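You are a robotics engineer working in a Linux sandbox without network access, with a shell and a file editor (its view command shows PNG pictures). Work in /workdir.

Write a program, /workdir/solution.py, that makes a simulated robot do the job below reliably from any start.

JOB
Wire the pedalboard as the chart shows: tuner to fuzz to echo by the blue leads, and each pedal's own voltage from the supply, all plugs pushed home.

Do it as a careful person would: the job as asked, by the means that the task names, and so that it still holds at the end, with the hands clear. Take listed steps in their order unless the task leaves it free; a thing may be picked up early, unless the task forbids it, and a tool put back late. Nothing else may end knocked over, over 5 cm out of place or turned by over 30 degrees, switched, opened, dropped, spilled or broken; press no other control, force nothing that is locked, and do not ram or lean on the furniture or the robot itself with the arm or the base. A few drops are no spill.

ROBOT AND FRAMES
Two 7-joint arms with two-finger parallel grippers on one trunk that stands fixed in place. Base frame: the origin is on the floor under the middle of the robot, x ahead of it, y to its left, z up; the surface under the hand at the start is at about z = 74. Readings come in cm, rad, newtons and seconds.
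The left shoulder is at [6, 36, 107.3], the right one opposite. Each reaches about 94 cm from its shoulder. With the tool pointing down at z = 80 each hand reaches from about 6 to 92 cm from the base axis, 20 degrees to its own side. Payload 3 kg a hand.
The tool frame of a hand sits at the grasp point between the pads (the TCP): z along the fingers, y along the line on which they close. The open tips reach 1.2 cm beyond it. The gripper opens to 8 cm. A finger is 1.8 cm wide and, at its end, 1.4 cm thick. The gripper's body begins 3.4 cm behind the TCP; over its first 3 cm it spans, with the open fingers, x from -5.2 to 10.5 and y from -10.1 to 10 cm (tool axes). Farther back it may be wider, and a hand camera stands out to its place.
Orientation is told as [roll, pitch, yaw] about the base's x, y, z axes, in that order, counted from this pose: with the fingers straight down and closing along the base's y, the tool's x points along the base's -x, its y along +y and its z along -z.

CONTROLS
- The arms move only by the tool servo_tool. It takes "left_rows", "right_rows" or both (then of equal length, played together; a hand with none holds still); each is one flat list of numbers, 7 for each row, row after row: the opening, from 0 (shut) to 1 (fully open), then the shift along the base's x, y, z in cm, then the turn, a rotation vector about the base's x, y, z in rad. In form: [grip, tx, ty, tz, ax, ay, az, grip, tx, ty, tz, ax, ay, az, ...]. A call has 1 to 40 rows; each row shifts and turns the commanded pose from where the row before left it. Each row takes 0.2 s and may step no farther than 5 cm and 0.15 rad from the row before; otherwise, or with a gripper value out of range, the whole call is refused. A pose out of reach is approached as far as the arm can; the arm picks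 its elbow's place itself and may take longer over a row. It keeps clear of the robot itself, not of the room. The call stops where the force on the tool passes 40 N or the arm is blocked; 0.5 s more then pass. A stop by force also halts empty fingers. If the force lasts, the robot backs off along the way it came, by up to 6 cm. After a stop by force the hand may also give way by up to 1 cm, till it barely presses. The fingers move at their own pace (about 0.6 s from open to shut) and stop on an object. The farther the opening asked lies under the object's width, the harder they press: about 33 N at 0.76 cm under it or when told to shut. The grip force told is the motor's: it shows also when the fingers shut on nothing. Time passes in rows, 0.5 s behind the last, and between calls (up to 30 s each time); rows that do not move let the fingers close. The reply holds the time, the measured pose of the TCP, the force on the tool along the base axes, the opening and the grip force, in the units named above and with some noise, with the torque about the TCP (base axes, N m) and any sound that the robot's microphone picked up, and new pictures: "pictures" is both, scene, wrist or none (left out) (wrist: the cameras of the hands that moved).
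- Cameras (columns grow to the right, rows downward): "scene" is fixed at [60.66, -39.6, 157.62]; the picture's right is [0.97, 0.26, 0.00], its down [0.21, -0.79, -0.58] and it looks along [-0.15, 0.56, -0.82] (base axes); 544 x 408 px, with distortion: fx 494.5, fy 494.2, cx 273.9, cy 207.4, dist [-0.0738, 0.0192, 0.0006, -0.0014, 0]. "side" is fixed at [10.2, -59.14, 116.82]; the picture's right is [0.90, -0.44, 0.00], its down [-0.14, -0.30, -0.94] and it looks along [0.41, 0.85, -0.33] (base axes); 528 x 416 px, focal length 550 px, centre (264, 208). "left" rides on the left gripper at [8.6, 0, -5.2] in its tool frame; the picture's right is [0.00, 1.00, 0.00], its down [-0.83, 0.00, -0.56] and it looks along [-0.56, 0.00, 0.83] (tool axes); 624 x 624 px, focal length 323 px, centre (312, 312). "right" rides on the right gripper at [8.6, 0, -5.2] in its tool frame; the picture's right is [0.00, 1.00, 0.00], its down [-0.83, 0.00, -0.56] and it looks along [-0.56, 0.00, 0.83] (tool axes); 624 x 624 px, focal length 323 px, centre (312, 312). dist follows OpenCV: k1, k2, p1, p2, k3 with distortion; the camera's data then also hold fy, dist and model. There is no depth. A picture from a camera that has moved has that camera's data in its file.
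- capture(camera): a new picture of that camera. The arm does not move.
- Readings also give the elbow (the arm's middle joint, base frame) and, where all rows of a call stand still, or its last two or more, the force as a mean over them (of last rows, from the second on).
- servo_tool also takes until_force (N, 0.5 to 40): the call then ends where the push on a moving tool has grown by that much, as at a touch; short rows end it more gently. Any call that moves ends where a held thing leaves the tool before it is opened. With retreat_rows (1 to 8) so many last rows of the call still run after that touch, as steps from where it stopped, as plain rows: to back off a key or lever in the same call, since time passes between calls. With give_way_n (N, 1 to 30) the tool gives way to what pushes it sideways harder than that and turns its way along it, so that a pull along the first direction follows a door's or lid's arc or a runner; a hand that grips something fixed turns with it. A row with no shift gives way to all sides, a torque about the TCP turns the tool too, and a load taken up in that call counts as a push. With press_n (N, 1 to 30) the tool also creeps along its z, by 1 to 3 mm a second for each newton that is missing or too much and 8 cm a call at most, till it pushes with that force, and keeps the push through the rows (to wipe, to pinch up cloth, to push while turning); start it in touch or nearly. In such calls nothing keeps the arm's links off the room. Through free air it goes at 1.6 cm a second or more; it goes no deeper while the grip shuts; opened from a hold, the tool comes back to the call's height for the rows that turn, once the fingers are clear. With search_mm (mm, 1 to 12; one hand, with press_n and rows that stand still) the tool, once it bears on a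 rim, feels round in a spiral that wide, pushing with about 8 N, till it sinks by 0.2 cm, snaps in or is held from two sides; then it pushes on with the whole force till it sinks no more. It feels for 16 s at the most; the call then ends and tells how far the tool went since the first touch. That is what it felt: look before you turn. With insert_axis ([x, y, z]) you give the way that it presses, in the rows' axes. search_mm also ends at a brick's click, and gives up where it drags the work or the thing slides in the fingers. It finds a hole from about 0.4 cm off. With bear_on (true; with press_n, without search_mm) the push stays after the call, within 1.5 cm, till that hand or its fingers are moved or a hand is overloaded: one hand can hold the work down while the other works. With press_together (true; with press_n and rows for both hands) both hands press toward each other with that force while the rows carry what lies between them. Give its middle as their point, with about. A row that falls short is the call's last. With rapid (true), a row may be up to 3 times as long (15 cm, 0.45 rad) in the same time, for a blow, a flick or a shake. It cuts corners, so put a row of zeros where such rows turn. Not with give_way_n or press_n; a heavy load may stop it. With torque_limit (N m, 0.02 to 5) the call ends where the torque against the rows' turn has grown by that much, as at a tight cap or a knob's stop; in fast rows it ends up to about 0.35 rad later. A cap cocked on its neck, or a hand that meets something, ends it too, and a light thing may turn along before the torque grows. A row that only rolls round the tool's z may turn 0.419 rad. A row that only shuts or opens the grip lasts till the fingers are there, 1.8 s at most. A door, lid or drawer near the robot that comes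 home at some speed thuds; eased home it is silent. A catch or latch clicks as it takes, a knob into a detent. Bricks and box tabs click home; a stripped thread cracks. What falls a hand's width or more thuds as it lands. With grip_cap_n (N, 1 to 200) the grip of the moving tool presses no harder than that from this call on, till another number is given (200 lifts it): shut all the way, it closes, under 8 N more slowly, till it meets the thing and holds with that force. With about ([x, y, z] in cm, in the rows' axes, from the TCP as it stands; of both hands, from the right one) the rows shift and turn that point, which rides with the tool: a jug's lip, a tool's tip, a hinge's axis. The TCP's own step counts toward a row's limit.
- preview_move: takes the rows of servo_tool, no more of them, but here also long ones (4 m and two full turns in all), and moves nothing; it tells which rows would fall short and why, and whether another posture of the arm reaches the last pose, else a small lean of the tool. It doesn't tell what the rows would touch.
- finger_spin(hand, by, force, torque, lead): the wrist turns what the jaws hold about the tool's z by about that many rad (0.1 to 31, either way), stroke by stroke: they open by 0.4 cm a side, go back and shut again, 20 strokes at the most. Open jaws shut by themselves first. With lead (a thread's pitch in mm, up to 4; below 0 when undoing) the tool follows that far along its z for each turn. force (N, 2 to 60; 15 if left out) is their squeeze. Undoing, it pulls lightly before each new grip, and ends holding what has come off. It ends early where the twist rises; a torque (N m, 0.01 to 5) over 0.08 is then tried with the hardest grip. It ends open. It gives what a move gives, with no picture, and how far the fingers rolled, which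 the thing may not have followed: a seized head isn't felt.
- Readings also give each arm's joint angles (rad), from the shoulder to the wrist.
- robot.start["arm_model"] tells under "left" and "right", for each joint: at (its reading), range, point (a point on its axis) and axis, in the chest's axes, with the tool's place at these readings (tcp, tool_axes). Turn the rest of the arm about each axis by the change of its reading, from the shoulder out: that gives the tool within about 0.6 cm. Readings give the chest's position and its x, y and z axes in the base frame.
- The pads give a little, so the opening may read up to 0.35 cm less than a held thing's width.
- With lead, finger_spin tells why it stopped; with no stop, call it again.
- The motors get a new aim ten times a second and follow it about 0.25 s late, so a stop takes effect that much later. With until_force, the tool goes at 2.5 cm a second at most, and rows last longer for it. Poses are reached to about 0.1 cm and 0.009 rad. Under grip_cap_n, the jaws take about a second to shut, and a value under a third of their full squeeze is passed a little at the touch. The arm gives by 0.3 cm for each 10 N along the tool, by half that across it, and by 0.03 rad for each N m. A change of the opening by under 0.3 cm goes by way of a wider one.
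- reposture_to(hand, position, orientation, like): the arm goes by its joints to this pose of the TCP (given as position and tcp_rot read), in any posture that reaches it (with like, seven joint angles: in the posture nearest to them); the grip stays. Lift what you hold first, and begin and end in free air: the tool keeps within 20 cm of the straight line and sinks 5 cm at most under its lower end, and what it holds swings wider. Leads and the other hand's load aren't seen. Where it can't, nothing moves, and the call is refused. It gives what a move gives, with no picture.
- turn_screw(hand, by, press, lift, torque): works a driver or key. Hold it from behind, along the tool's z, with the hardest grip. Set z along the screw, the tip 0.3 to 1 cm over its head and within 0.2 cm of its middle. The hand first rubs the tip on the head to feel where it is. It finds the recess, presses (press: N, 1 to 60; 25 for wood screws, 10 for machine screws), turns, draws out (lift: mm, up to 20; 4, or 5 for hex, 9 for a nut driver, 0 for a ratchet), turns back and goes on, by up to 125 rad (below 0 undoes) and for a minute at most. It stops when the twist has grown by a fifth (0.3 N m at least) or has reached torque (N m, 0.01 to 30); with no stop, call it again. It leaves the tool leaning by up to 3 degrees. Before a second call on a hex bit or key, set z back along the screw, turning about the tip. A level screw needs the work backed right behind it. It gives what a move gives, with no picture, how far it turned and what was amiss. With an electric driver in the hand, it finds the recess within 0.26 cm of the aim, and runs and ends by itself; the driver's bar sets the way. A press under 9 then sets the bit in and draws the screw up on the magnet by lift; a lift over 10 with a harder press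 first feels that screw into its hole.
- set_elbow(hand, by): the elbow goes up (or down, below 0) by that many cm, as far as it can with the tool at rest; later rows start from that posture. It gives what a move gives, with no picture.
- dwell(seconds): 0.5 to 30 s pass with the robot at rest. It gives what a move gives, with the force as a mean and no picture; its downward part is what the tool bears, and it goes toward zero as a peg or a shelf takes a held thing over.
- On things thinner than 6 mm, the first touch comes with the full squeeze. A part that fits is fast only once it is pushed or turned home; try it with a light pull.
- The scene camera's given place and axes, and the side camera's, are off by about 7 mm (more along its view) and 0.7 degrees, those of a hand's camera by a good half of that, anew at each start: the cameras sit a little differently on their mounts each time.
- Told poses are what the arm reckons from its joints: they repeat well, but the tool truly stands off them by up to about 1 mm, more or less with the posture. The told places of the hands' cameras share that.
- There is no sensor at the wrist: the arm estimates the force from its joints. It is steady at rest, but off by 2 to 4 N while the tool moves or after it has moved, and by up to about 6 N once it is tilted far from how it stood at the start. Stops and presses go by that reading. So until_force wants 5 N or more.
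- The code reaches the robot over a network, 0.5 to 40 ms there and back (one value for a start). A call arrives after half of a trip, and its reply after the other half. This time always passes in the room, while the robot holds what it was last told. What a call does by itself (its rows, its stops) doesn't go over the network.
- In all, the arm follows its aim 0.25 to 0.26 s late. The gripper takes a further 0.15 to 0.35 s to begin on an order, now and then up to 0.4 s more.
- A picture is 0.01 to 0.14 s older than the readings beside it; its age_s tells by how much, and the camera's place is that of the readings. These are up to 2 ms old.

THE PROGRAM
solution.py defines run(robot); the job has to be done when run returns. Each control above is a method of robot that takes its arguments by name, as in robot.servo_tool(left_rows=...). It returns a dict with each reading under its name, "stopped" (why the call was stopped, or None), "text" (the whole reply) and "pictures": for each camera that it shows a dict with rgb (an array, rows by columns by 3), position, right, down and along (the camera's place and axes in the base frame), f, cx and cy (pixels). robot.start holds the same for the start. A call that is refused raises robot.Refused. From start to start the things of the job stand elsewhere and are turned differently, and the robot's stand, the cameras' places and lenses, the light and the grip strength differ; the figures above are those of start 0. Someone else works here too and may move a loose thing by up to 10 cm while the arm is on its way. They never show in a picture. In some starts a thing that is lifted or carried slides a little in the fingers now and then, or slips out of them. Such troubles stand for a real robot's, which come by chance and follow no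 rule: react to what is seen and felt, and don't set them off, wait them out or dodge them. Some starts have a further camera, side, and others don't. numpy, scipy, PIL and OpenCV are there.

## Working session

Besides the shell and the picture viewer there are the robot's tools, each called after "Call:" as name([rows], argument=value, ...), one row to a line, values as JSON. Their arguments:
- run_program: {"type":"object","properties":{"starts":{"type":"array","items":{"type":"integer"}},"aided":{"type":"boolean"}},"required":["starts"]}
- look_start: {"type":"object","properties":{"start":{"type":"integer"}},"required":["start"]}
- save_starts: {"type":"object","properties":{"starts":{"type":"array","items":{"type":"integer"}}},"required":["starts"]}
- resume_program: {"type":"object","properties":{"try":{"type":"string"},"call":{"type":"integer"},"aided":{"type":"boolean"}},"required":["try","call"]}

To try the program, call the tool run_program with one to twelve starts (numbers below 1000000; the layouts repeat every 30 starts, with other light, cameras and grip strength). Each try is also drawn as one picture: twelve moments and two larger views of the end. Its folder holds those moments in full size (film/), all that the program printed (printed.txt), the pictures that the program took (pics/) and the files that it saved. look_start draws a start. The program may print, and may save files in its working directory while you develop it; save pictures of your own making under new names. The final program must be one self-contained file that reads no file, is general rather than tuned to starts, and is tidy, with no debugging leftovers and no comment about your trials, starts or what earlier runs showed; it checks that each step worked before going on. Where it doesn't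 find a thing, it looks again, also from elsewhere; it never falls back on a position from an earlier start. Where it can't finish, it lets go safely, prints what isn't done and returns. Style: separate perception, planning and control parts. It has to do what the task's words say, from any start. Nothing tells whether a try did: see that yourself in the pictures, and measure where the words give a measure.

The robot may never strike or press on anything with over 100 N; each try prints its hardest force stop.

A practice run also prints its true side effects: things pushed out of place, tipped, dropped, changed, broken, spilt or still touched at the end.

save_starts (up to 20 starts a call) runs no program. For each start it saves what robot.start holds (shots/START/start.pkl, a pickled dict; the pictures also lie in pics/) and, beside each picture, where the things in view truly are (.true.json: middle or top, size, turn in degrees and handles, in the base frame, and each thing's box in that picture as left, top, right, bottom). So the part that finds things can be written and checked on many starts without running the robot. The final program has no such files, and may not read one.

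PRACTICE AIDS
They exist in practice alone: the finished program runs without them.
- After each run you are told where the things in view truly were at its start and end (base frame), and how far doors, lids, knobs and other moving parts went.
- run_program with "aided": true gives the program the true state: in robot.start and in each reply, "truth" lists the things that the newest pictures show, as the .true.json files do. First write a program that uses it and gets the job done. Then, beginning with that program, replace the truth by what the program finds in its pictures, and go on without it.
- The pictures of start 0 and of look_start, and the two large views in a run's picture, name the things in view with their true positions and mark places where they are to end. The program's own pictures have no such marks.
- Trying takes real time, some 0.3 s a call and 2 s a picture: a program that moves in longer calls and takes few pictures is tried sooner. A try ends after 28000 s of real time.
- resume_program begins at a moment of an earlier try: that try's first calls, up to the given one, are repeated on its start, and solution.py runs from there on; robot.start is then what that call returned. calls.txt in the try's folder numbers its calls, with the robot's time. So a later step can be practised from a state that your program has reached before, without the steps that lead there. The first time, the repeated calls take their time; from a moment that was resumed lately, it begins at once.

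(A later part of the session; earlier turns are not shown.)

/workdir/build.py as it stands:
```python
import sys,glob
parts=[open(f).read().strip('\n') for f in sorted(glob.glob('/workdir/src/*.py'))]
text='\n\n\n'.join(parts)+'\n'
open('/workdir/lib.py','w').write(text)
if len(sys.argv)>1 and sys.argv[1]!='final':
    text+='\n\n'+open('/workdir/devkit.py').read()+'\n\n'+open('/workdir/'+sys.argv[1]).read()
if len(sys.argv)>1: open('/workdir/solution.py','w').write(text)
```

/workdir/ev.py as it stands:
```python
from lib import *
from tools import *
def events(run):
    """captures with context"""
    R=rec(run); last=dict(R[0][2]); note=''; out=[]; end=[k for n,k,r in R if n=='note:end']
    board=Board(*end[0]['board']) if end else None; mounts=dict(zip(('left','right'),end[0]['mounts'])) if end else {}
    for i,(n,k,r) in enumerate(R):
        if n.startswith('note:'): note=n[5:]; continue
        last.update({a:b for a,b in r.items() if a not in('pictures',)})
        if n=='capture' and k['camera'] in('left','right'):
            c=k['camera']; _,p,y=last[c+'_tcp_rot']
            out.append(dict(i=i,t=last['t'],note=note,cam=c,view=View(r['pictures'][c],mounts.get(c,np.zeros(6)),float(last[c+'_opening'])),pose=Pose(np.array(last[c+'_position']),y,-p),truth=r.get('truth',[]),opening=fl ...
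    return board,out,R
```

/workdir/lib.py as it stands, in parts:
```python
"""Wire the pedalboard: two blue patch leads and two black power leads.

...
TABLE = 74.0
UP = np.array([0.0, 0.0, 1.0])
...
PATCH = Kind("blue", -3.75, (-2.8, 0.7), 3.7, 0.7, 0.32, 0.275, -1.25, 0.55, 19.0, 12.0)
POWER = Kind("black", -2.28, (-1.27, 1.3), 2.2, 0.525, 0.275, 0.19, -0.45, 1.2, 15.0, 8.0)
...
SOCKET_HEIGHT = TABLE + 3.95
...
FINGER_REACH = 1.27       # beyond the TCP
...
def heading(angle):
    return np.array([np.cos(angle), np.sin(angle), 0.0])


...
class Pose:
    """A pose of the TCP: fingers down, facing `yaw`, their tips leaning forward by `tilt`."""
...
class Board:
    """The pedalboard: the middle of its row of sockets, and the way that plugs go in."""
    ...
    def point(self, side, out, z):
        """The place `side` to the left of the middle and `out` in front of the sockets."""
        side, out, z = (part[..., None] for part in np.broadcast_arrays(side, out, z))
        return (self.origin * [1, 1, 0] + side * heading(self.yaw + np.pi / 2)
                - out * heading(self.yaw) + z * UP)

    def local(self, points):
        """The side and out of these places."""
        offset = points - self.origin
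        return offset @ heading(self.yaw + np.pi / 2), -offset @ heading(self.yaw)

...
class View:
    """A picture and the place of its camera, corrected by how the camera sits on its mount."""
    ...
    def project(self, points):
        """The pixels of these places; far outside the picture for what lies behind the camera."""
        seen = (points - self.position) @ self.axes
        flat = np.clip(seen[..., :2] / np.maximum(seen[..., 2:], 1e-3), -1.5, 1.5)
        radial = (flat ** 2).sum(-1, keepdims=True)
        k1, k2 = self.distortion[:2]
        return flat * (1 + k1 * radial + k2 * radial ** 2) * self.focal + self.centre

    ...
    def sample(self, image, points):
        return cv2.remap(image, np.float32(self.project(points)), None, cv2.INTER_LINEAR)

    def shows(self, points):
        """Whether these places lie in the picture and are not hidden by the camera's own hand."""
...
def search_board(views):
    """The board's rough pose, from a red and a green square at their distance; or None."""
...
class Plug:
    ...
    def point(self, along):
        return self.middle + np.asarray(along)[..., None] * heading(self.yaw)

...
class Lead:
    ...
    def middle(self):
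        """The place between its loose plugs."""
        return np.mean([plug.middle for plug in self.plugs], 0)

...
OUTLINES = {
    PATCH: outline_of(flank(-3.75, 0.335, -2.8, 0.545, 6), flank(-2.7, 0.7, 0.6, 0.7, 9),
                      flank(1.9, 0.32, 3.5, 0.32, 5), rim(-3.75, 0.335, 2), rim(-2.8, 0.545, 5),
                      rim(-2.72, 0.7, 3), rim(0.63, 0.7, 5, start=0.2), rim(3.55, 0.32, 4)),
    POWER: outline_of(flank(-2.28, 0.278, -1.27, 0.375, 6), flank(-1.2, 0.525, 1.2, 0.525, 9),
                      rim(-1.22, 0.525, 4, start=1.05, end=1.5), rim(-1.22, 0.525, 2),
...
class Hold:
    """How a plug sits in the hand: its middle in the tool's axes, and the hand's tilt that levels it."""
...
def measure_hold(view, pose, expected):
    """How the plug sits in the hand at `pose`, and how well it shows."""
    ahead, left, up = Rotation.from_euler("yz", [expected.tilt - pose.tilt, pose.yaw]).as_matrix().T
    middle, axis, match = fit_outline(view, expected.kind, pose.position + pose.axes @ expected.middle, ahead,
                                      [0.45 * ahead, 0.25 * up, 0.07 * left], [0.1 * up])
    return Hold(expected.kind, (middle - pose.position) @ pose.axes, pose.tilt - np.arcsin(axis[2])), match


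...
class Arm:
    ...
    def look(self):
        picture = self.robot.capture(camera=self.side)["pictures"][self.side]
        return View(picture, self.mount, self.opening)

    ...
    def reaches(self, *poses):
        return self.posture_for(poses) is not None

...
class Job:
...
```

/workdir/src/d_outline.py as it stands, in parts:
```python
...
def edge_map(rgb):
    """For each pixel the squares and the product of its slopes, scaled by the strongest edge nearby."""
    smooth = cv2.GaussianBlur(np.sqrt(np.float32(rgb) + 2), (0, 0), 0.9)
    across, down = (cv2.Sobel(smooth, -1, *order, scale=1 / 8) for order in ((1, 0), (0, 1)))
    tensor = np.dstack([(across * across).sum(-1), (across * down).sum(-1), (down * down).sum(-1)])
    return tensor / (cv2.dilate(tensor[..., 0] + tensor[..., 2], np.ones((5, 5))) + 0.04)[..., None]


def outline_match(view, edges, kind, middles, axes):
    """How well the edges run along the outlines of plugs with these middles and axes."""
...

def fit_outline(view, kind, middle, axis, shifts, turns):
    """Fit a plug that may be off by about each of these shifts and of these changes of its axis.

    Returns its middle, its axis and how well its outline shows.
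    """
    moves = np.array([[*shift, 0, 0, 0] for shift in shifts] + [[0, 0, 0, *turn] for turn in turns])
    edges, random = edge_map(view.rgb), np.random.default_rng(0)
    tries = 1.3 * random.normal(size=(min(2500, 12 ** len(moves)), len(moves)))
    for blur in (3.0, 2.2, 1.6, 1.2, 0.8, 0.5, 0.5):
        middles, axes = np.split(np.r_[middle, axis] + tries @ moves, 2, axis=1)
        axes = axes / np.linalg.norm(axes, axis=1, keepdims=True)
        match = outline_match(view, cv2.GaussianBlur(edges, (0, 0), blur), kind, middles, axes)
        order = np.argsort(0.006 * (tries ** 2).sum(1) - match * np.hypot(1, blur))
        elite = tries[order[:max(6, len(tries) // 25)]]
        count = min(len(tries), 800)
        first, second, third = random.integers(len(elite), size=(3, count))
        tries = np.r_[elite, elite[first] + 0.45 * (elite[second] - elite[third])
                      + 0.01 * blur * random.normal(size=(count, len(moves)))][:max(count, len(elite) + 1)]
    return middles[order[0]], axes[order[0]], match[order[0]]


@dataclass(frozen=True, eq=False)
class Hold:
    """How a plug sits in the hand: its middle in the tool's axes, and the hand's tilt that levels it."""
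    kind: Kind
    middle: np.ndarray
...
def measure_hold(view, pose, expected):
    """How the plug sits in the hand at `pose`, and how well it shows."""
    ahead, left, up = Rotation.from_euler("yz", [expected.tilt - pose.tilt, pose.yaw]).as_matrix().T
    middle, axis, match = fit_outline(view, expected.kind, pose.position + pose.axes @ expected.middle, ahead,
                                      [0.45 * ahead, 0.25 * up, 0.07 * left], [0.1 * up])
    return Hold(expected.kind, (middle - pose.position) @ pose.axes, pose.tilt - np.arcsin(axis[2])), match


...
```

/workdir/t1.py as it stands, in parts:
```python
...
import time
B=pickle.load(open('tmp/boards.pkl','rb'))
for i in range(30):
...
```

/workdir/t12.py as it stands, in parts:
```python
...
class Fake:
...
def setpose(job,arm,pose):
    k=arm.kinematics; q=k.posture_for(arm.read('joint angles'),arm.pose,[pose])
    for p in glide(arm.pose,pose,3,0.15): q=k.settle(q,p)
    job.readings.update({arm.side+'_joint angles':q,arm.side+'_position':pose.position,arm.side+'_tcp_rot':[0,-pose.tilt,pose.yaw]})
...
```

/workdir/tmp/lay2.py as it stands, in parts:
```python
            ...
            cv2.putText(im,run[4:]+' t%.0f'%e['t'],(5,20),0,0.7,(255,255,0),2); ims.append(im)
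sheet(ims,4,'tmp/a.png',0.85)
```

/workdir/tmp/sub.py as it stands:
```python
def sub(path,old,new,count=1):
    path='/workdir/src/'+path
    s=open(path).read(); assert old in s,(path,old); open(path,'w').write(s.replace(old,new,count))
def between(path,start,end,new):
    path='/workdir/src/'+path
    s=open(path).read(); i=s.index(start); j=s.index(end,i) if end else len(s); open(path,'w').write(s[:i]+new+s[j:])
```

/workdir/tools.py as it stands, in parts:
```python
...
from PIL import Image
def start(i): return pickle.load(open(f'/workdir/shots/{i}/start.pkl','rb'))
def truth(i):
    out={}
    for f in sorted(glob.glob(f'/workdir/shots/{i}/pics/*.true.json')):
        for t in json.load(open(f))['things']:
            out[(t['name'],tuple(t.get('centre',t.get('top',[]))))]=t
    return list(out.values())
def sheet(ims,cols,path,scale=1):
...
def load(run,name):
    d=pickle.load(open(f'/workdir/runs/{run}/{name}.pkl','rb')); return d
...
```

```bash
cd /workdir && cat data.py && cat > tmp/lay30.py <<'E'
import sys; sys.path.insert(0,'/workdir')
from lib import *
from tools import *
import pickle
ims=[]; boards={}
for i in range(30):
    s=start(i); V={k:View(p) for k,p in s['pictures'].items()}
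    b=search_board(list(V.values())); boards[i]=(b.origin,b.yaw)
    T=truth(i); tb=[t for t in T if t['name']=='pedalboard']
    if tb:
        yaw=np.radians(tb[0]['yaw']+90); b=Board(np.r_[tb[0]['centre'][:2],SOCKET_HEIGHT]-6.15*heading(yaw),yaw); boards[i]=(b.origin,b.yaw)
    S,O=np.meshgrid(np.arange(36,-38,-0.2),np.arange(-4,30,0.2))
    P=b.point(S,O,74.4)
    im=np.zeros(S.shape+(3,),np.uint8)
    for k in ('left','right','scene'):
        v=V[k] if k=='scene' else View(s['pictures'][k],opening=8.0); m=v.shows(P); im[m]=v.sample(v.rgb,P)[m]
    v=View(s['pictures']['right'],opening=8.0); m=v.shows(P)&(S<8); im[m]=v.sample(v.rgb,P)[m]
    im=np.uint8(255*(im/255)**0.7)
    for t in T:
        if 'plug' in t['name']:
            a=np.radians(t['yaw']+90); c=np.array(t['centre']); d=heading(a)*t['size'][2]/2
            f=lambda p:(int((36-b.local(p)[0])*5),int((b.local(p)[1]+4)*5))
            cv2.line(im,f(c-d),f(c+d),(0,255,255) if 'patch' in t['name'] else (255,0,0),2)
    for sx in range(-30,31,10):
        for d in (0,10,20): cv2.circle(im,(int((36-sx)*5),int((d+4)*5)),1,(255,255,255),-1)
    cv2.putText(im,'%d x%.0f y%.0f a%.0f'%(i,*b.origin[:2],np.degrees(b.yaw)),(5,14),0,0.55,(255,255,0),2); ims.append(im)
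pickle.dump(boards,open('tmp/boards.pkl','wb'))
sheet(ims,5,'tmp/a.png',1.05)
E
python tmp/lay30.py
```

```text
from lib import *
from tools import *
import os
def dataset(run):
    R=rec(run); cache=f'tmp/cal_{run}.pkl'
    V={'survey':[],'calib':[],'hover':[]}; tr={}; tag=None
    for n,k,r in R:
        if n.startswith('note:'): tag=n[5:]
        if n=='capture' and tag in V:
            V[tag].append(View(r['pictures']['left'],opening=8))
            for t in r.get('truth',[]):
                if 'plug' in t['name']: tr[tuple(np.round(t['centre'],0))]=t
    if not os.path.exists(cache):
        b=fit_pedals(V['survey'],search_board([View(p) for p in R[0][2]['pictures'].values()]))
        b,m,ok=fit_sockets(V['calib'],b,list(SOCKETS.values()),np.zeros(6),[1,1,0.05,0.05],[.4,.4,.5,.008,.008,.008],1.0)
        pickle.dump((b.origin,b.yaw,m),open(cache,'wb'))
    o,y,m=pickle.load(open(cache,'rb'))
    return Board(o,y),m,{k:[v.with_mount(m) for v in vs] for k,vs in V.items()},list(tr.values()),R[0][2]
RUNS=['009_start0','009_start16','009_start20']+[f'010_start{i}' for i in range(1,10)]
```

View /workdir/tmp/a.png

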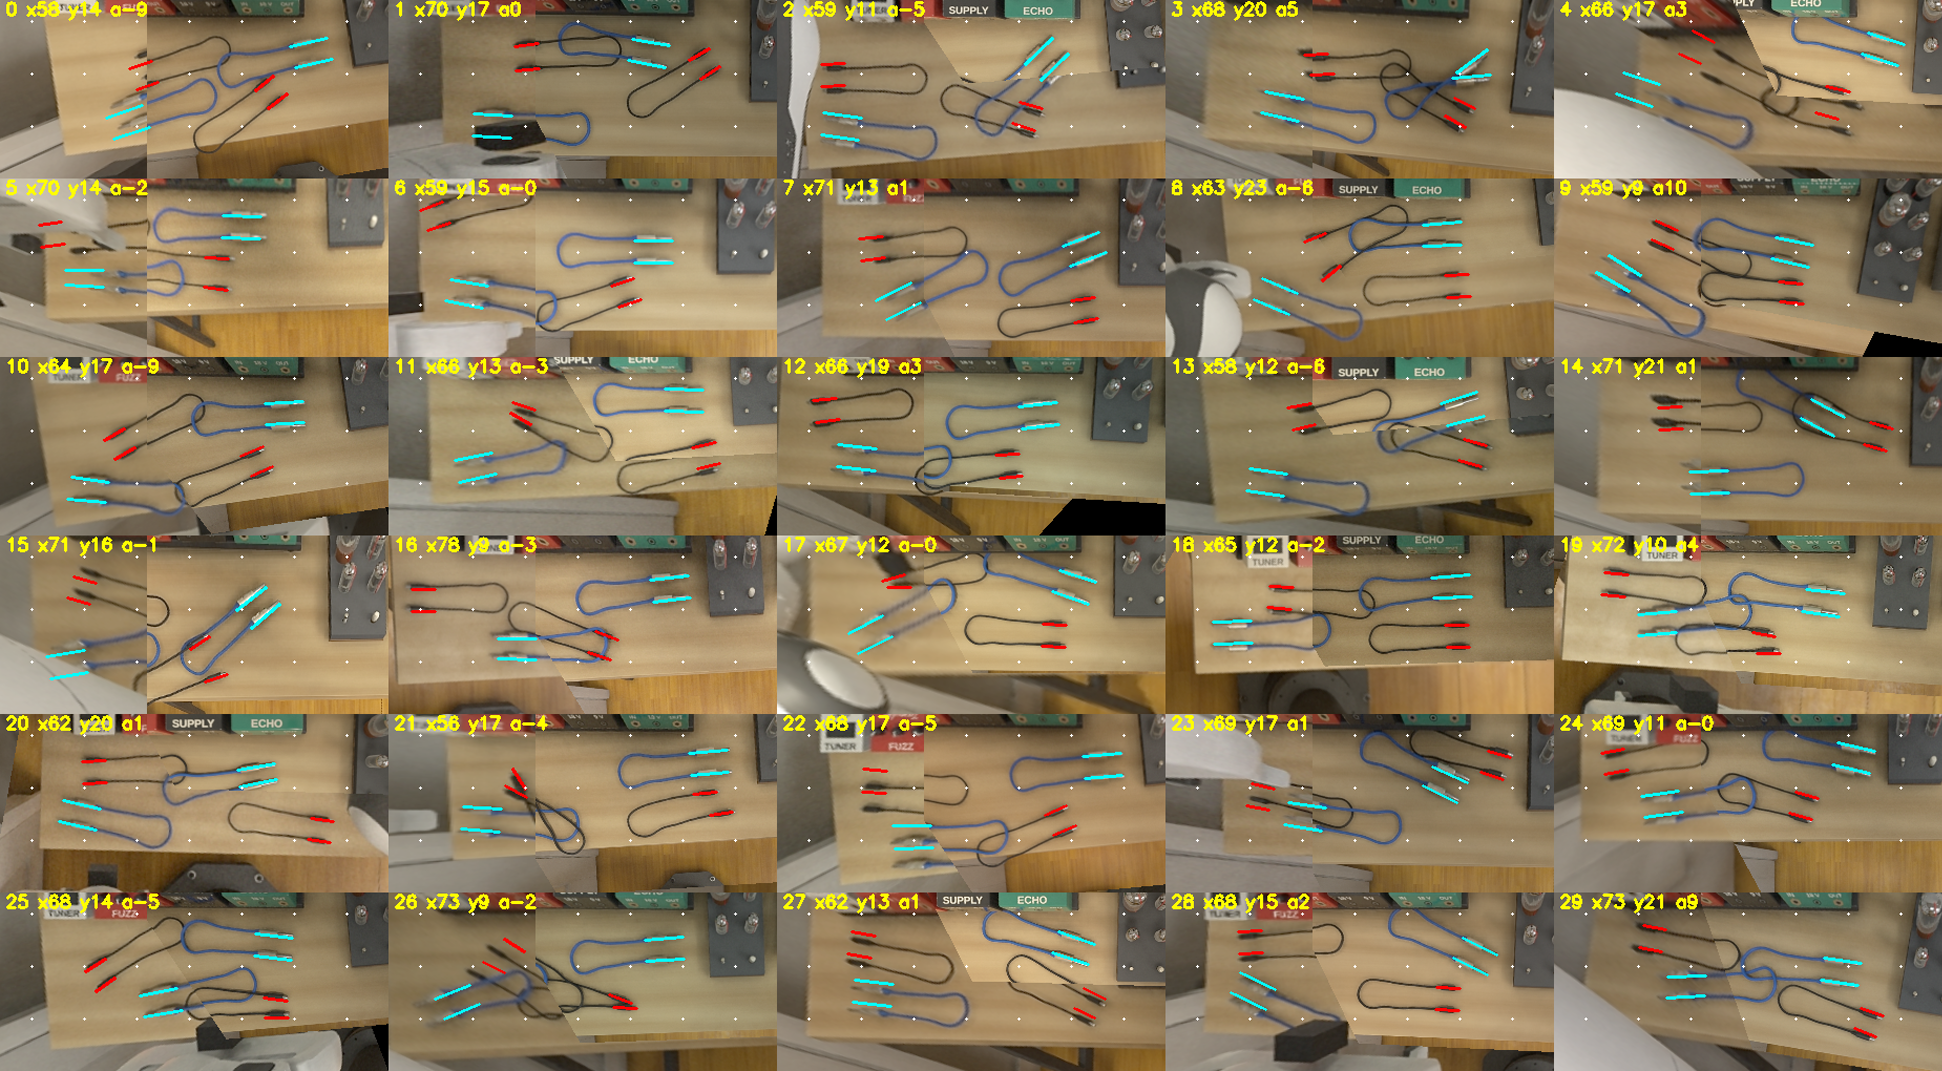

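```bash
cd /workdir && cat > tmp/reach.py <<'E'
import sys; sys.path.insert(0,'/workdir')
from t12 import *
B=pickle.load(open('tmp/boards.pkl','rb'))
for i in sorted(B,key=lambda i:-B[i][0][0])[:14]:
    s=start(i); job=Job(Fake(s)); b=job.board=Board(*B[i]); out=[]
    setpose(job,job.right,Pose(np.array([42,-32,111.]),0.)); setpose(job,job.left,Pose(b.point(0,12,101),b.yaw,-0.15))
    def ok(p): return ''.join(a.side[0].upper() if a.reaches(p) else '-' for a in (job.left,job.right))
    for side in (-17,9):
        for d,z,t in ((8,112,0),(4.5,112,0),(4.5,115,0),(7,115,0.5),(7,117,0.8)):
            out.append(ok(Pose(b.point(side,d,z),b.yaw,t)))
        out.append('|')
    for side in (-15.6,-12,-2.4):
        for t in (0,0.14,0.26): out.append(ok(Pose(b.point(side,1.5,78.6),b.yaw,t)))
        out.append('|')
    print(i,b.origin[:2].round(),' '.join(out))
E
python tmp/reach.py
```

```text
16 [78.  9.] -R -R -R LR LR | L- L- L- L- LR | -R -R LR | -R LR LR | L- L- LR |
26 [73.  9.] LR -R -R LR LR | L- L- L- LR LR | LR LR LR | LR LR LR | LR LR LR |
29 [73. 21.] LR L- L- LR LR | L- L- L- L- L- | L- LR LR | L- LR LR | L- L- L- |
19 [72. 10.] LR -R -R LR LR | L- L- L- LR LR | LR LR LR | LR LR LR | LR LR LR |
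15 [71. 16.] LR LR LR LR LR | L- L- L- L- LR | LR LR LR | LR LR LR | L- LR LR |
7 [71. 13.] LR LR LR LR LR | L- L- L- L- LR | LR LR LR | LR LR LR | L- LR LR |
14 [71. 21.] LR LR LR LR LR | L- L- L- L- L- | LR LR LR | LR LR LR | L- L- L- |
1 [70. 17.] LR LR LR LR LR | L- L- L- L- LR | LR LR LR | LR LR LR | L- LR LR |
5 [70. 14.] LR LR LR LR LR | L- L- L- L- LR | LR LR LR | LR LR LR | LR LR LR |
23 [69. 17.] LR LR LR LR LR | L- L- L- L- LR | LR LR LR | LR LR LR | L- LR LR |
24 [69. 11.] LR LR LR LR LR | L- L- L- LR LR | LR LR LR | LR LR LR | LR LR LR |
25 [68. 14.] LR LR LR LR LR | L- L- L- L- LR | LR LR LR | LR LR LR | LR LR LR |
3 [68. 20.] LR LR LR LR LR | L- L- L- L- LR | LR LR LR | LR LR LR | L- L- LR |
28 [68. 15.] LR LR LR LR LR | L- L- L- LR LR | LR LR LR | LR LR LR | LR LR LR |
```

```bash
cd /workdir
cat > tmp/holds.py <<'E'
import sys; sys.path.insert(0,'/workdir')
from ev import *
import pickle
out=[]
for run in sys.argv[1:]:
    b,E,R=events(run); tilt=0; kind=None; byi={e['i']:e for e in E}; z=0
    for i,(n,k,r) in enumerate(R[1:],1):
        if n.startswith(('note:Taking','note:Laying')): kind=PATCH if ('blue' in n or ('Laying' in n and ' V ' not in n)) else POWER; first=True
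        if not r: continue
        if n=='servo_tool' and len(k.get('left_rows',[]))==7 and k['left_rows'][0]==0: gp=Pose(np.array(r['left_position']),r['left_tcp_rot'][2],-r['left_tcp_rot'][1])
        if i in byi and byi[i]['opening']<1.5 and byi[i]['pose'].position[2]<81:
            e=byi[i]; P=e['pose']
            tr=[x for x in e['truth'] if 'plug' in x['name'] and np.linalg.norm(x['centre']-P.position)<3]
            if not tr: print(run,e['t'],'no truth'); continue
            h=gp.position[2]-TABLE-kind.radius if gp.position[2]<77.5 else FINGER_REACH-kind.radius
            exp=Hold(kind,(-kind.hold*heading(gp.yaw)+h*np.tan(gp.tilt)*heading(gp.yaw)-h*UP)@gp.axes,gp.tilt)
            out.append(dict(run=run,t=e['t'],kind=kind.name,picture=e['view'].picture,mount=None,pose=(P.position,P.yaw,P.tilt),exp=(exp.middle,exp.tilt),true=(np.array(tr[0]['centre'])-P.position)@P.axes,ttilt=tr[0]['tilt'],first=first,end=[k for n,k,r in R if n=='note:end'][0]['mounts'][0])); first=False
pickle.dump(out,open('tmp/holds.pkl','wb'))
E
python tmp/holds.py 015_start0 015_start2 015_start9 016_start{0,1,3,4,5,6}
cat > tmp/holds2.py <<'E'
import sys; sys.path.insert(0,'/workdir')
from ev import *
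import pickle
np.set_printoptions(legacy='1.25',precision=2,suppress=True,linewidth=200)
D=pickle.load(open('tmp/holds.pkl','rb')); errs=[]
for d in D:
    kind=PATCH if d['kind']=='blue' else POWER; P=Pose(*d['pose']); exp=Hold(kind,*d['exp'])
    h,m=measure_hold(View(d['picture'],d['end']),P,exp); err=h.middle-d['true']; errs.append(err)
    if len(sys.argv)>1 or abs(err).max()>0.3: print(d['run'][1:3],d['run'][9:],'t%.0f'%d['t'],kind.name[:3],'true-exp',d['true']-exp.middle,'err',err,'plug tilt fit %.0f true %d'%(np.degrees(P.tilt-h.tilt),90-d['ttilt']),'m%.2f'%m)
print(len(D),np.median(abs(np.array(errs)),0),np.std(errs,0))
E
python tmp/holds2.py all
```

```text
15 0 t52 blu true-exp [ 0.23 -0.04 -0.03] err [ 0.02  0.05 -0.09] plug tilt fit -0 true 0 m0.47
15 0 t78 blu true-exp [ 0.28  0.01 -0.01] err [-0.05 -0.01 -0.05] plug tilt fit 0 true 0 m0.47
15 0 t117 bla true-exp [ 0.16  0.02 -0.01] err [ 0.03 -0.02 -0.09] plug tilt fit 0 true 0 m0.43
15 0 t144 bla true-exp [-0.09  0.03  0.01] err [ 0.09  0.01 -0.1 ] plug tilt fit 0 true 0 m0.38
15 0 t174 bla true-exp [0.15 0.03 0.  ] err [-0.13 -0.05 -0.  ] plug tilt fit 1 true 0 m0.38
15 0 t194 bla true-exp [ 0.36  0.01 -0.07] err [ 0.07 -0.   -0.06] plug tilt fit 1 true -1 m0.47
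15 2 t44 blu true-exp [ 0.04 -0.01  0.01] err [-0.01  0.03 -0.14] plug tilt fit -0 true 0 m0.47
15 2 t70 blu true-exp [-0.    0.05 -0.3 ] err [-0.06  0.03 -0.01] plug tilt fit -1 true 1 m0.44
15 2 t111 bla true-exp [ 0.19 -0.02 -0.01] err [-0.12  0.07  0.01] plug tilt fit 2 true 0 m0.45
15 2 t132 bla true-exp [-0.19 -0.03 -0.03] err [-0.28  0.05  0.14] plug tilt fit 3 true 0 m0.44
15 2 t167 blu true-exp [0.27 0.03 0.01] err [-0.12  0.02 -0.01] plug tilt fit 0 true 0 m0.44
15 2 t192 blu true-exp [0.13 0.03 0.04] err [-0.11  0.02 -0.02] plug tilt fit 0 true 0 m0.40
15 2 t249 bla true-exp [ 0.11  0.04 -0.01] err [-0.1   0.02  0.03] plug tilt fit 3 true -1 m0.50
15 2 t270 bla true-exp [ 0.23 -0.03 -0.17] err [-0.22  0.1   0.09] plug tilt fit -2 true 4 m0.33
15 9 t46 blu true-exp [ 0.03  0.04 -0.02] err [ 0.   -0.05 -0.09] plug tilt fit -1 true 1 m0.53
15 9 t69 blu true-exp [-1.52  0.06 -0.17] err [ 0.66  0.02 -0.35] plug tilt fit 1 true -1 m0.36
15 9 t76 blu true-exp [-1.51 -0.01 -0.24] err [ 0.16  0.01 -0.15] plug tilt fit 2 true -3 m0.47
15 9 t100 blu true-exp [-1.03 -0.   -0.07] err [ 0.2  -0.04 -0.2 ] plug tilt fit -4 true 4 m0.49
15 9 t131 bla true-exp [-0.17 -0.03 -0.04] err [-0.24  0.03  0.07] plug tilt fit 4 true -1 m0.46
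15 9 t152 bla true-exp [-0.16  0.01 -0.21] err [-0.32 -0.    0.17] plug tilt fit 3 true 0 m0.52
15 9 t183 blu true-exp [ 0.22 -0.02 -0.04] err [ 0.05  0.01 -0.1 ] plug tilt fit 0 true 0 m0.52
15 9 t206 blu true-exp [ 0.1  -0.02 -0.02] err [-0.06  0.03 -0.05] plug tilt fit -0 true 0 m0.45
15 9 t242 bla true-exp [-0.1  -0.02 -0.07] err [-0.08  0.02 -0.01] plug tilt fit 3 true -2 m0.57
15 9 t306 bla true-exp [-0.15 -0.03 -0.31] err [-0.38  0.01  0.25] plug tilt fit 3 true 1 m0.44
16 0 t50 blu true-exp [ 0.22  0.06 -0.02] err [-0.02  0.04 -0.11] plug tilt fit 0 true -1 m0.48
16 0 t78 blu true-exp [-0.13  0.03 -0.36] err [-0.14  0.02 -0.11] plug tilt fit -2 true 2 m0.43
16 0 t79 blu true-exp [-0.14  0.03 -0.37] err [-0.08  0.04 -0.08] plug tilt fit -0 true 0 m0.48
16 0 t130 bla true-exp [0.37 0.06 0.01] err [-0.09  0.01 -0.14] plug tilt fit 0 true 0 m0.47
16 0 t156 bla true-exp [ 0.26 -0.01 -0.26] err [-0.21  0.12 -0.02] plug tilt fit -9 true 10 m0.39
16 0 t201 bla true-exp [ 0.24  0.   -0.07] err [-0.2   0.09  0.01] plug tilt fit 3 true 0 m0.45
16 0 t227 bla true-exp [0.22 0.   0.01] err [-0.06  0.06 -0.17] plug tilt fit 2 true -1 m0.46
16 0 t296 blu true-exp [ 0.4   0.05 -0.04] err [-0.16  0.03 -0.01] plug tilt fit -0 true 0 m0.46
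16 0 t325 blu true-exp [0.21 0.02 0.05] err [-0.09  0.05 -0.08] plug tilt fit 0 true 0 m0.44
16 1 t66 blu true-exp [ 0.14 -0.02 -0.44] err [-1.02 -0.04  0.34] plug tilt fit 1 true -1 m0.40
16 1 t67 blu true-exp [ 0.14  0.01 -0.33] err [-1.18 -0.06  0.5 ] plug tilt fit 3 true 0 m0.41
16 1 t74 blu true-exp [ 0.19 -0.03 -0.32] err [-0.22  0.08 -0.11] plug tilt fit -3 true 2 m0.45
16 1 t109 blu true-exp [ 0.4  -0.02 -0.  ] err [-0.22  0.05 -0.11] plug tilt fit -0 true -1 m0.41
16 1 t154 bla true-exp [-0.32 -0.02 -0.03] err [-0.05  0.07 -0.22] plug tilt fit -1 true 0 m0.44
16 1 t213 bla true-exp [0.12 0.04 0.25] err [-0.04  0.03 -0.3 ] plug tilt fit 0 true -1 m0.46
16 1 t220 bla true-exp [0.12 0.03 0.18] err [-0.1   0.02 -0.26] plug tilt fit 2 true -2 m0.47
16 1 t251 bla true-exp [ 0.41 -0.01 -0.08] err [-0.11  0.06 -0.19] plug tilt fit 2 true -2 m0.47
16 1 t297 blu true-exp [ 0.16 -0.06 -0.01] err [-0.16  0.05 -0.14] plug tilt fit -1 true 0 m0.52
16 1 t324 blu true-exp [ 0.39 -0.03 -0.08] err [-0.28  0.08 -0.02] plug tilt fit 0 true -1 m0.43
16 1 t370 bla true-exp [ 0.17 -0.06 -0.04] err [-0.05  0.09 -0.21] plug tilt fit 0 true 0 m0.45
16 3 t46 bla true-exp [ 0.17 -0.1   0.03] err [-0.46  0.14  0.18] plug tilt fit 4 true 0 m0.47
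16 3 t73 bla true-exp [-1.35 -0.13 -0.23] err [ 0.87  0.12 -0.36] plug tilt fit -9 true 6 m0.34
16 3 t141 blu true-exp [ 1.58 -0.07 -0.03] err [-0.17  0.19 -0.05] plug tilt fit -4 true 4 m0.43
16 3 t186 blu true-exp [ 0.09 -0.   -0.02] err [-0.16  0.1  -0.09] plug tilt fit -1 true 1 m0.44
16 3 t241 blu true-exp [-1.38 -0.05 -0.14] err [-0.03  0.13 -0.14] plug tilt fit 3 true -4 m0.48
16 3 t242 blu true-exp [-1.4  -0.05  0.49] err [-0.04  0.15 -0.18] plug tilt fit 1 true -1 m0.50
16 3 t270 blu true-exp [ 0.34 -0.09 -0.01] err [-0.11  0.14 -0.09] plug tilt fit 0 true 0 m0.52
16 4 t44 blu true-exp [-0.01 -0.03  0.04] err [ 0.02  0.06 -0.1 ] plug tilt fit -0 true 0 m0.53
16 4 t69 blu true-exp [ 0.01 -0.07 -0.06] err [ 0.06  0.08 -0.07] plug tilt fit -0 true 0 m0.41
16 4 t116 bla true-exp [ 0.02 -0.05  0.03] err [ 0.2   0.08 -0.15] plug tilt fit 0 true 0 m0.49
16 4 t183 bla true-exp [-1.04 -0.02 -0.09] err [ 0.14  0.04 -0.15] plug tilt fit -3 true 2 m0.35
16 4 t225 bla true-exp [-0.33 -0.05  0.01] err [-0.04  0.09 -0.04] plug tilt fit 1 true 0 m0.41
16 4 t256 bla true-exp [-0.26 -0.03 -0.1 ] err [ 0.17  0.05 -0.12] plug tilt fit -4 true 4 m0.37
16 4 t298 blu true-exp [ 0.03 -0.06 -0.07] err [-0.    0.08 -0.04] plug tilt fit 1 true -1 m0.50
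16 4 t325 blu true-exp [ 0.   -0.01 -0.02] err [ 0.05  0.06 -0.04] plug tilt fit -1 true 1 m0.46
16 5 t49 bla true-exp [ 0.08  0.1  -0.01] err [ 0.04 -0.17 -0.02] plug tilt fit 0 true 0 m0.41
16 5 t72 bla true-exp [-0.49  0.11 -0.31] err [-0.18 -0.18  0.06] plug tilt fit -1 true 3 m0.31
16 5 t115 blu true-exp [ 0.86  0.12 -0.22] err [ 0.01 -0.18 -0.07] plug tilt fit 1 true -1 m0.41
16 5 t116 blu true-exp [ 0.75  0.15 -0.03] err [ 0.25 -0.22 -0.14] plug tilt fit 0 true 0 m0.46
16 5 t146 blu true-exp [ 0.12  0.14 -0.21] err [-0.06 -0.22 -0.06] plug tilt fit -1 true 1 m0.45
16 5 t203 blu true-exp [ 0.2   0.1  -0.01] err [ 0.08 -0.17 -0.06] plug tilt fit -1 true 0 m0.43
16 5 t266 blu true-exp [-0.08  0.16  0.13] err [ 0.07 -0.2  -0.09] plug tilt fit -0 true 0 m0.45
16 6 t47 blu true-exp [0.09 0.06 0.01] err [ 0.06 -0.02 -0.15] plug tilt fit -0 true 0 m0.50
16 6 t72 blu true-exp [-0.09  0.02 -0.  ] err [ 0.01  0.05 -0.09] plug tilt fit -0 true 0 m0.52
16 6 t122 bla true-exp [ 0.04  0.06 -0.08] err [-0.05  0.01  0.  ] plug tilt fit 3 true -1 m0.37
16 6 t147 bla true-exp [-0.25  0.09 -0.01] err [ 0.09  0.01 -0.13] plug tilt fit 0 true 0 m0.42
16 6 t192 blu true-exp [-0.02  0.06 -0.04] err [ 0.    0.02 -0.06] plug tilt fit -1 true 0 m0.52
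16 6 t221 blu true-exp [0.04 0.05 0.02] err [ 0.06  0.04 -0.13] plug tilt fit -1 true 0 m0.46
16 6 t286 bla true-exp [ 0.3   0.09 -0.06] err [ 0.12 -0.   -0.16] plug tilt fit 0 true 0 m0.51
16 6 t351 bla true-exp [-0.11  0.02  0.12] err [ 0.08  0.07 -0.16] plug tilt fit 1 true 0 m0.45
74 [0.09 0.05 0.1 ] [0.26 0.08 0.13]
```

```bash
cd /workdir && cat > tmp/holds3.py <<'E'
import sys; sys.path.insert(0,'/workdir')
from ev import *
import pickle
D=pickle.load(open('tmp/holds.pkl','rb')); ims=[]
def strokes(view,kind,middle,axis):
    middles,axes=middle[None],axis[None]
    toward = view.position - middles
    toward -= (toward * axes).sum(-1, keepdims=True) * axes
    distance = np.linalg.norm(toward, axis=-1)[:, None, None]
    frames = np.stack([axes, toward / distance[:, 0], np.cross(axes, toward) / distance[:, 0]], 1)
    along, radius, round_ = np.moveaxis(OUTLINES[kind], -1, 0)
    angle = round_ * np.arccos(np.minimum(radius / distance, 1))
    local = np.stack(np.broadcast_arrays(along, radius * np.cos(angle), radius * np.sin(angle)), -1)
    return view.project(middles[:, None, None] + local @ frames[:, None])[0,:,0]
for arg in sys.argv[1:]:
    run,t=arg.split(':'); d=min((d for d in D if d['run']==run),key=lambda d:abs(d['t']-float(t)))
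    kind=PATCH if d['kind']=='blue' else POWER; P=Pose(*d['pose']); exp=Hold(kind,*d['exp']); v=View(d['picture'],d['end'])
    h,m=measure_hold(v,P,exp); K=3
    im=np.uint8(255*(v.rgb[340:560,242:382]/255)**0.6); im=cv2.resize(im,None,fx=K,fy=K,interpolation=cv2.INTER_CUBIC); raw=im.copy()
    ax=Rotation.from_euler("yz", [h.tilt - P.tilt, P.yaw]).as_matrix()[:,0]
    for p in strokes(v,kind,P.position+P.axes@h.middle,ax): cv2.circle(im,tuple(np.int32((p-[242,340]+0.5)*K)),1,(255,0,0),-1)
    both=np.hstack([raw[::-1,::-1],im[::-1,::-1]]).copy(); cv2.putText(both,arg,(5,20),0,0.7,(255,255,0),2); ims.append(both)
sheet(ims,2 if len(ims)<5 else 3,'tmp/a.png',0.75)
E
python tmp/holds3.py 016_start1:66 016_start3:73 015_start9:69 016_start3:46 015_start9:306 016_start3:141
```

```text
(no output)
```

View /workdir/tmp/a.png

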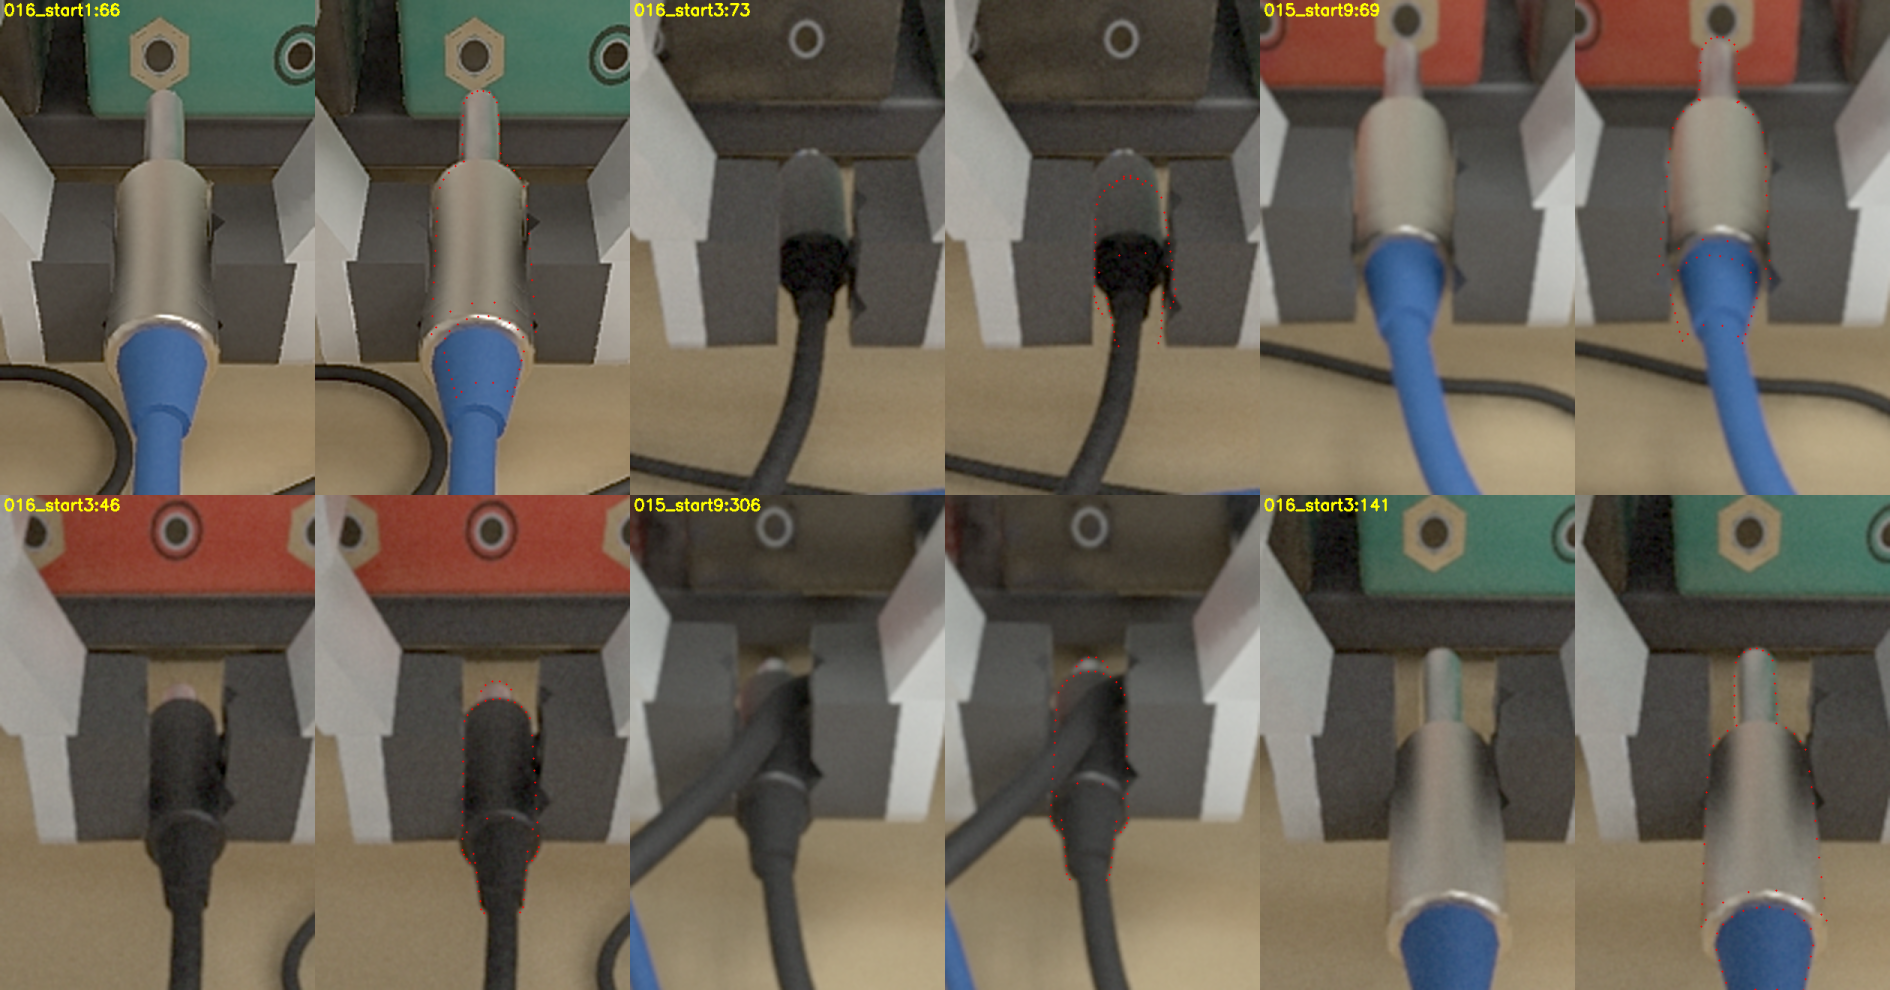

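```bash
cd /workdir && PYTHONPATH=tmp python - <<'E'
from sub import *
between('d_outline.py','def fit_outline','@dataclass(frozen=True, eq=False)\nclass Hold','''def fit_outline(view, kind, middle, axis, shifts, turns):
    """Fit a plug that may be off by about each of these shifts and of these changes of its axis.

    Many guesses climb side by side while the edges sharpen. Returns the middle, the axis and how well it shows.
    """
    moves = np.array([[*shift, 0, 0, 0] for shift in shifts] + [[0, 0, 0, *turn] for turn in turns])
    edges, random = edge_map(view.rgb), np.random.default_rng(0)
    tries = random.normal(size=(1, 9 ** len(moves), len(moves)))
    for blur, keep in ((2.0, 200), (1.6, 150), (1.3, 100), (1.0, 60), (0.8, 30), (0.6, 15), (0.5, 6), (0.5, 1)):
        middles, axes = np.split(np.r_[middle, axis] + tries.reshape(-1, len(moves)) @ moves, 2, axis=1)
        axes = axes / np.linalg.norm(axes, axis=1, keepdims=True)
        match = outline_match(view, cv2.GaussianBlur(edges, (0, 0), blur), kind, middles, axes)
        score = match.reshape(tries.shape[:2]) - 0.004 * (tries ** 2).sum(-1)
        best = score.argmax(0) * tries.shape[1] + np.arange(tries.shape[1])
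        best = best[np.argsort(-score.ravel()[best])[:keep]]
        elite = tries.reshape(-1, len(moves))[best]
        count = max(12, 1200 // keep)
        first, second = elite[random.integers(len(elite), size=(2, count, len(elite)))]
        steps = blur * (0.12 * random.normal(size=(count, len(elite), 1)) * (first - second)
                        + 0.06 * random.normal(size=first.shape))
        tries = np.r_[elite[None], elite + steps]
    return middles[best[0]], axes[best[0]], match[best[0]]


''')
sub('d_outline.py','[0.45 * ahead, 0.25 * up, 0.07 * left], [0.1 * up])','[0.9 * ahead, 0.3 * up, 0.07 * left], [0.1 * up])')
E
cat > tmp/holds2.py <<'E'
import sys; sys.path.insert(0,'/workdir')
from ev import *
import pickle,time
np.set_printoptions(legacy='1.25',precision=2,suppress=True,linewidth=200)
D=pickle.load(open('tmp/holds.pkl','rb')); errs={PATCH:[],POWER:[]}; t0=time.time(); ms=[]
for d in D:
    kind=PATCH if d['kind']=='blue' else POWER; P=Pose(*d['pose']); exp=Hold(kind,*d['exp'])
    h,m=measure_hold(View(d['picture'],d['end']),P,exp); err=h.middle-d['true']; dt=np.degrees(P.tilt-h.tilt)-(d['ttilt']-90)
    tip=-err[2]+kind.tip*np.radians(dt); errs[kind].append([*err,dt,tip]); ms.append(m)
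    if len(sys.argv)>1 or abs(err).max()>0.3 or m<0.36: print(d['run'][1:3],d['run'][9:],'t%.0f'%d['t'],kind.name[:3],'true-exp',d['true']-exp.middle,'err',err,'dtilt %.0f tip %.2f'%(dt,tip),'m%.2f'%m)
for k in errs: print(k.name,len(errs[k]),np.mean(errs[k],0),np.std(errs[k],0))
print('time',(time.time()-t0)/len(D),np.mean(ms))
E
python tmp/holds2.py | tail -4; python build.py; python tmp/holds2.py
```

```text
16 5 t72 bla true-exp [-0.49  0.11 -0.31] err [-0.18 -0.18  0.06] dtilt 2 tip 0.02 m0.31
blue 41 [-0.07  0.01 -0.07 -0.15  0.06] [0.28 0.09 0.13 0.61 0.11]
black 33 [-0.05  0.03 -0.06  0.91  0.1 ] [0.22 0.07 0.14 1.52 0.09]
time 0.18597130839889114 0.44878958656150025
15 2 t132 bla true-exp [-0.19 -0.03 -0.03] err [-0.39  0.06  0.22] dtilt 3 tip -0.08 m0.44
15 2 t270 bla true-exp [ 0.23 -0.03 -0.17] err [-0.13  0.1   0.02] dtilt 1 tip 0.03 m0.33
15 9 t69 blu true-exp [-1.52  0.06 -0.17] err [-0.69  0.05  0.17] dtilt 0 tip -0.14 m0.40
15 9 t152 bla true-exp [-0.16  0.01 -0.21] err [-0.35 -0.    0.19] dtilt 4 tip -0.05 m0.52
15 9 t306 bla true-exp [-0.15 -0.03 -0.31] err [-0.38  0.01  0.25] dtilt 4 tip -0.09 m0.44
16 1 t66 blu true-exp [ 0.14 -0.02 -0.44] err [-1.37 -0.05  0.69] dtilt 3 tip -0.48 m0.42
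16 1 t67 blu true-exp [ 0.14  0.01 -0.33] err [-1.31 -0.07  0.59] dtilt 4 tip -0.37 m0.42
16 1 t213 bla true-exp [0.12 0.04 0.25] err [-0.04  0.03 -0.3 ] dtilt -1 tip 0.28 m0.46
16 3 t46 bla true-exp [ 0.17 -0.1   0.03] err [-0.45  0.14  0.17] dtilt 4 tip -0.04 m0.47
16 3 t73 bla true-exp [-1.35 -0.13 -0.23] err [-0.74  0.13  0.29] dtilt 4 tip -0.13 m0.38
16 4 t183 bla true-exp [-1.04 -0.02 -0.09] err [ 0.13  0.04 -0.14] dtilt -1 tip 0.12 m0.35
16 5 t72 bla true-exp [-0.49  0.11 -0.31] err [-0.22 -0.18  0.08] dtilt 2 tip 0.00 m0.31
16 5 t116 blu true-exp [ 0.75  0.15 -0.03] err [ 0.3  -0.22 -0.18] dtilt -0 tip 0.18 m0.46
blue 41 [-0.1   0.01 -0.05 -0.05  0.05] [0.32 0.09 0.17 0.86 0.12]
black 33 [-0.09  0.03 -0.05  1.    0.09] [0.2  0.07 0.15 1.49 0.1 ]
time 0.4030940725996688 0.45111907480585084
```

```bash
cd /workdir && cat > tmp/holds4.py <<'E'
import sys; sys.path.insert(0,'/workdir')
from ev import *
import pickle
np.set_printoptions(legacy='1.25',precision=2,suppress=True,linewidth=200)
D=pickle.load(open('tmp/holds.pkl','rb'))
for arg in sys.argv[1:]:
    run,t=arg.split(':'); d=min((d for d in D if d['run']==run),key=lambda d:abs(d['t']-float(t)))
    kind=PATCH if d['kind']=='blue' else POWER; P=Pose(*d['pose']); v=View(d['picture'],d['end'])
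    ahead,left,up=Rotation.from_euler("yz", [-np.radians(d['ttilt']-90), P.yaw]).as_matrix().T
    mid=P.position+P.axes@d['true']; ray=(mid-v.position); ray/=np.linalg.norm(ray); perp=np.cross(ray,left)
    out=[]
    for r in np.arange(-0.9,1.6,0.3):
        m,a,q=fit_outline(v,kind,mid+r*ray,ahead,[0.15*perp,0.07*left],[0.07*up]); out.append('%.1f:%.2f'%(r,q))
    print(arg,' '.join(out))
E
python tmp/holds4.py 016_start1:66 016_start1:74 016_start3:73 015_start9:69 016_start3:46 015_start9:306 016_start3:141 016_start6:47 016_start6:122 016_start4:116
```

```text
016_start1:66 -0.9:0.28 -0.6:0.31 -0.3:0.35 -0.0:0.39 0.3:0.38 0.6:0.39 0.9:0.39 1.2:0.40 1.5:0.41
016_start1:74 -0.9:0.22 -0.6:0.29 -0.3:0.39 -0.0:0.45 0.3:0.43 0.6:0.37 0.9:0.35 1.2:0.38 1.5:0.38
016_start3:73 -0.9:0.34 -0.6:0.34 -0.3:0.31 -0.0:0.35 0.3:0.37 0.6:0.38 0.9:0.38 1.2:0.37 1.5:0.35
015_start9:69 -0.9:0.36 -0.6:0.36 -0.3:0.36 -0.0:0.37 0.3:0.38 0.6:0.39 0.9:0.40 1.2:0.40 1.5:0.39
016_start3:46 -0.9:0.33 -0.6:0.36 -0.3:0.39 -0.0:0.46 0.3:0.46 0.6:0.47 0.9:0.44 1.2:0.41 1.5:0.33
015_start9:306 -0.9:0.32 -0.6:0.32 -0.3:0.37 -0.0:0.40 0.3:0.43 0.6:0.43 0.9:0.39 1.2:0.35 1.5:0.31
016_start3:141 -0.9:0.30 -0.6:0.30 -0.3:0.37 -0.0:0.44 0.3:0.38 0.6:0.36 0.9:0.30 1.2:0.32 1.5:0.32
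016_start6:47 -0.9:0.35 -0.6:0.41 -0.3:0.49 -0.0:0.49 0.3:0.42 0.6:0.37 0.9:0.36 1.2:0.35 1.5:0.33
016_start6:122 -0.9:0.31 -0.6:0.33 -0.3:0.37 -0.0:0.37 0.3:0.36 0.6:0.32 0.9:0.28 1.2:0.27 1.5:0.25
016_start4:116 -0.9:0.34 -0.6:0.45 -0.3:0.49 -0.0:0.47 0.3:0.43 0.6:0.37 0.9:0.36 1.2:0.28 1.5:0.26
```

```bash
cd /workdir && cat > tmp/holds5.py <<'E'
import sys; sys.path.insert(0,'/workdir')
from ev import *
import pickle
np.set_printoptions(legacy='1.25',precision=2,suppress=True,linewidth=220)
D=pickle.load(open('tmp/holds.pkl','rb')); out=[]
# mean picture of the plug in its own (along, across-at-silhouette) frame
for kind in (PATCH,POWER):
    acc=[]; accE=[]
    for d in D:
        if d['kind']!=kind.name or abs(d['ttilt']-90)>1: continue
        P=Pose(*d['pose']); v=View(d['picture'],d['end'])
        ahead,left,up=Rotation.from_euler("yz", [-np.radians(d['ttilt']-90), P.yaw]).as_matrix().T
        mid=P.position+P.axes@d['true']+0.08*UP; ray=(mid-v.position); ray/=np.linalg.norm(ray); perp=np.cross(ray,left)
        m,a,q=fit_outline(v,kind,mid,ahead,[0.1*perp,0.1*left],[0.01*up])
        A,L=np.meshgrid(np.arange(kind.tip+2,kind.boot-1.2,-0.0125),np.arange(1.2,-1.2,-0.0125),indexing='ij')
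        pts=m+A[...,None]*a+L[...,None]*left
        e=edge_map(v.rgb); im=v.sample(np.float32(v.rgb),pts); acc.append((im/im.mean()*90)); accE.append(v.sample(e[...,0]+e[...,2],pts))
        toward=v.position-m; toward-=toward@a*a; dist=np.linalg.norm(toward); fr=np.array([a,toward/dist,np.cross(a,toward)/dist])
        al,ra,ro=OUTLINES[kind][:,0].T; an=ro*np.arccos(ra/dist); pp=m+np.c_[al,ra*np.cos(an),ra*np.sin(an)]@fr
        n=np.cross(a,left); pp=v.position+(pp-v.position)*(((m-v.position)@n)/((pp-v.position)@n))[:,None]
        dots=np.c_[(1.2-(pp-m)@left)*80,(kind.tip+2-(pp-m)@a)*80]
        acc[-1]=(acc[-1],dots)
    im=np.uint8(np.clip(255*(np.mean([x for x,_ in acc],0)/255)**0.7,0,255)); E_=np.uint8(np.clip(np.mean(accE,0)*330,0,255)); E_=np.dstack([E_]*3); F=E_.copy()
    for p in np.mean([x for _,x in acc],0): cv2.circle(F,tuple(np.int32(p)),1,(255,0,0),-1)
    out+=[im,E_,F]; print(len(acc))
sheet(out,6,'tmp/a.png',1.3)
E
python tmp/holds5.py
```

```text
35
24
```

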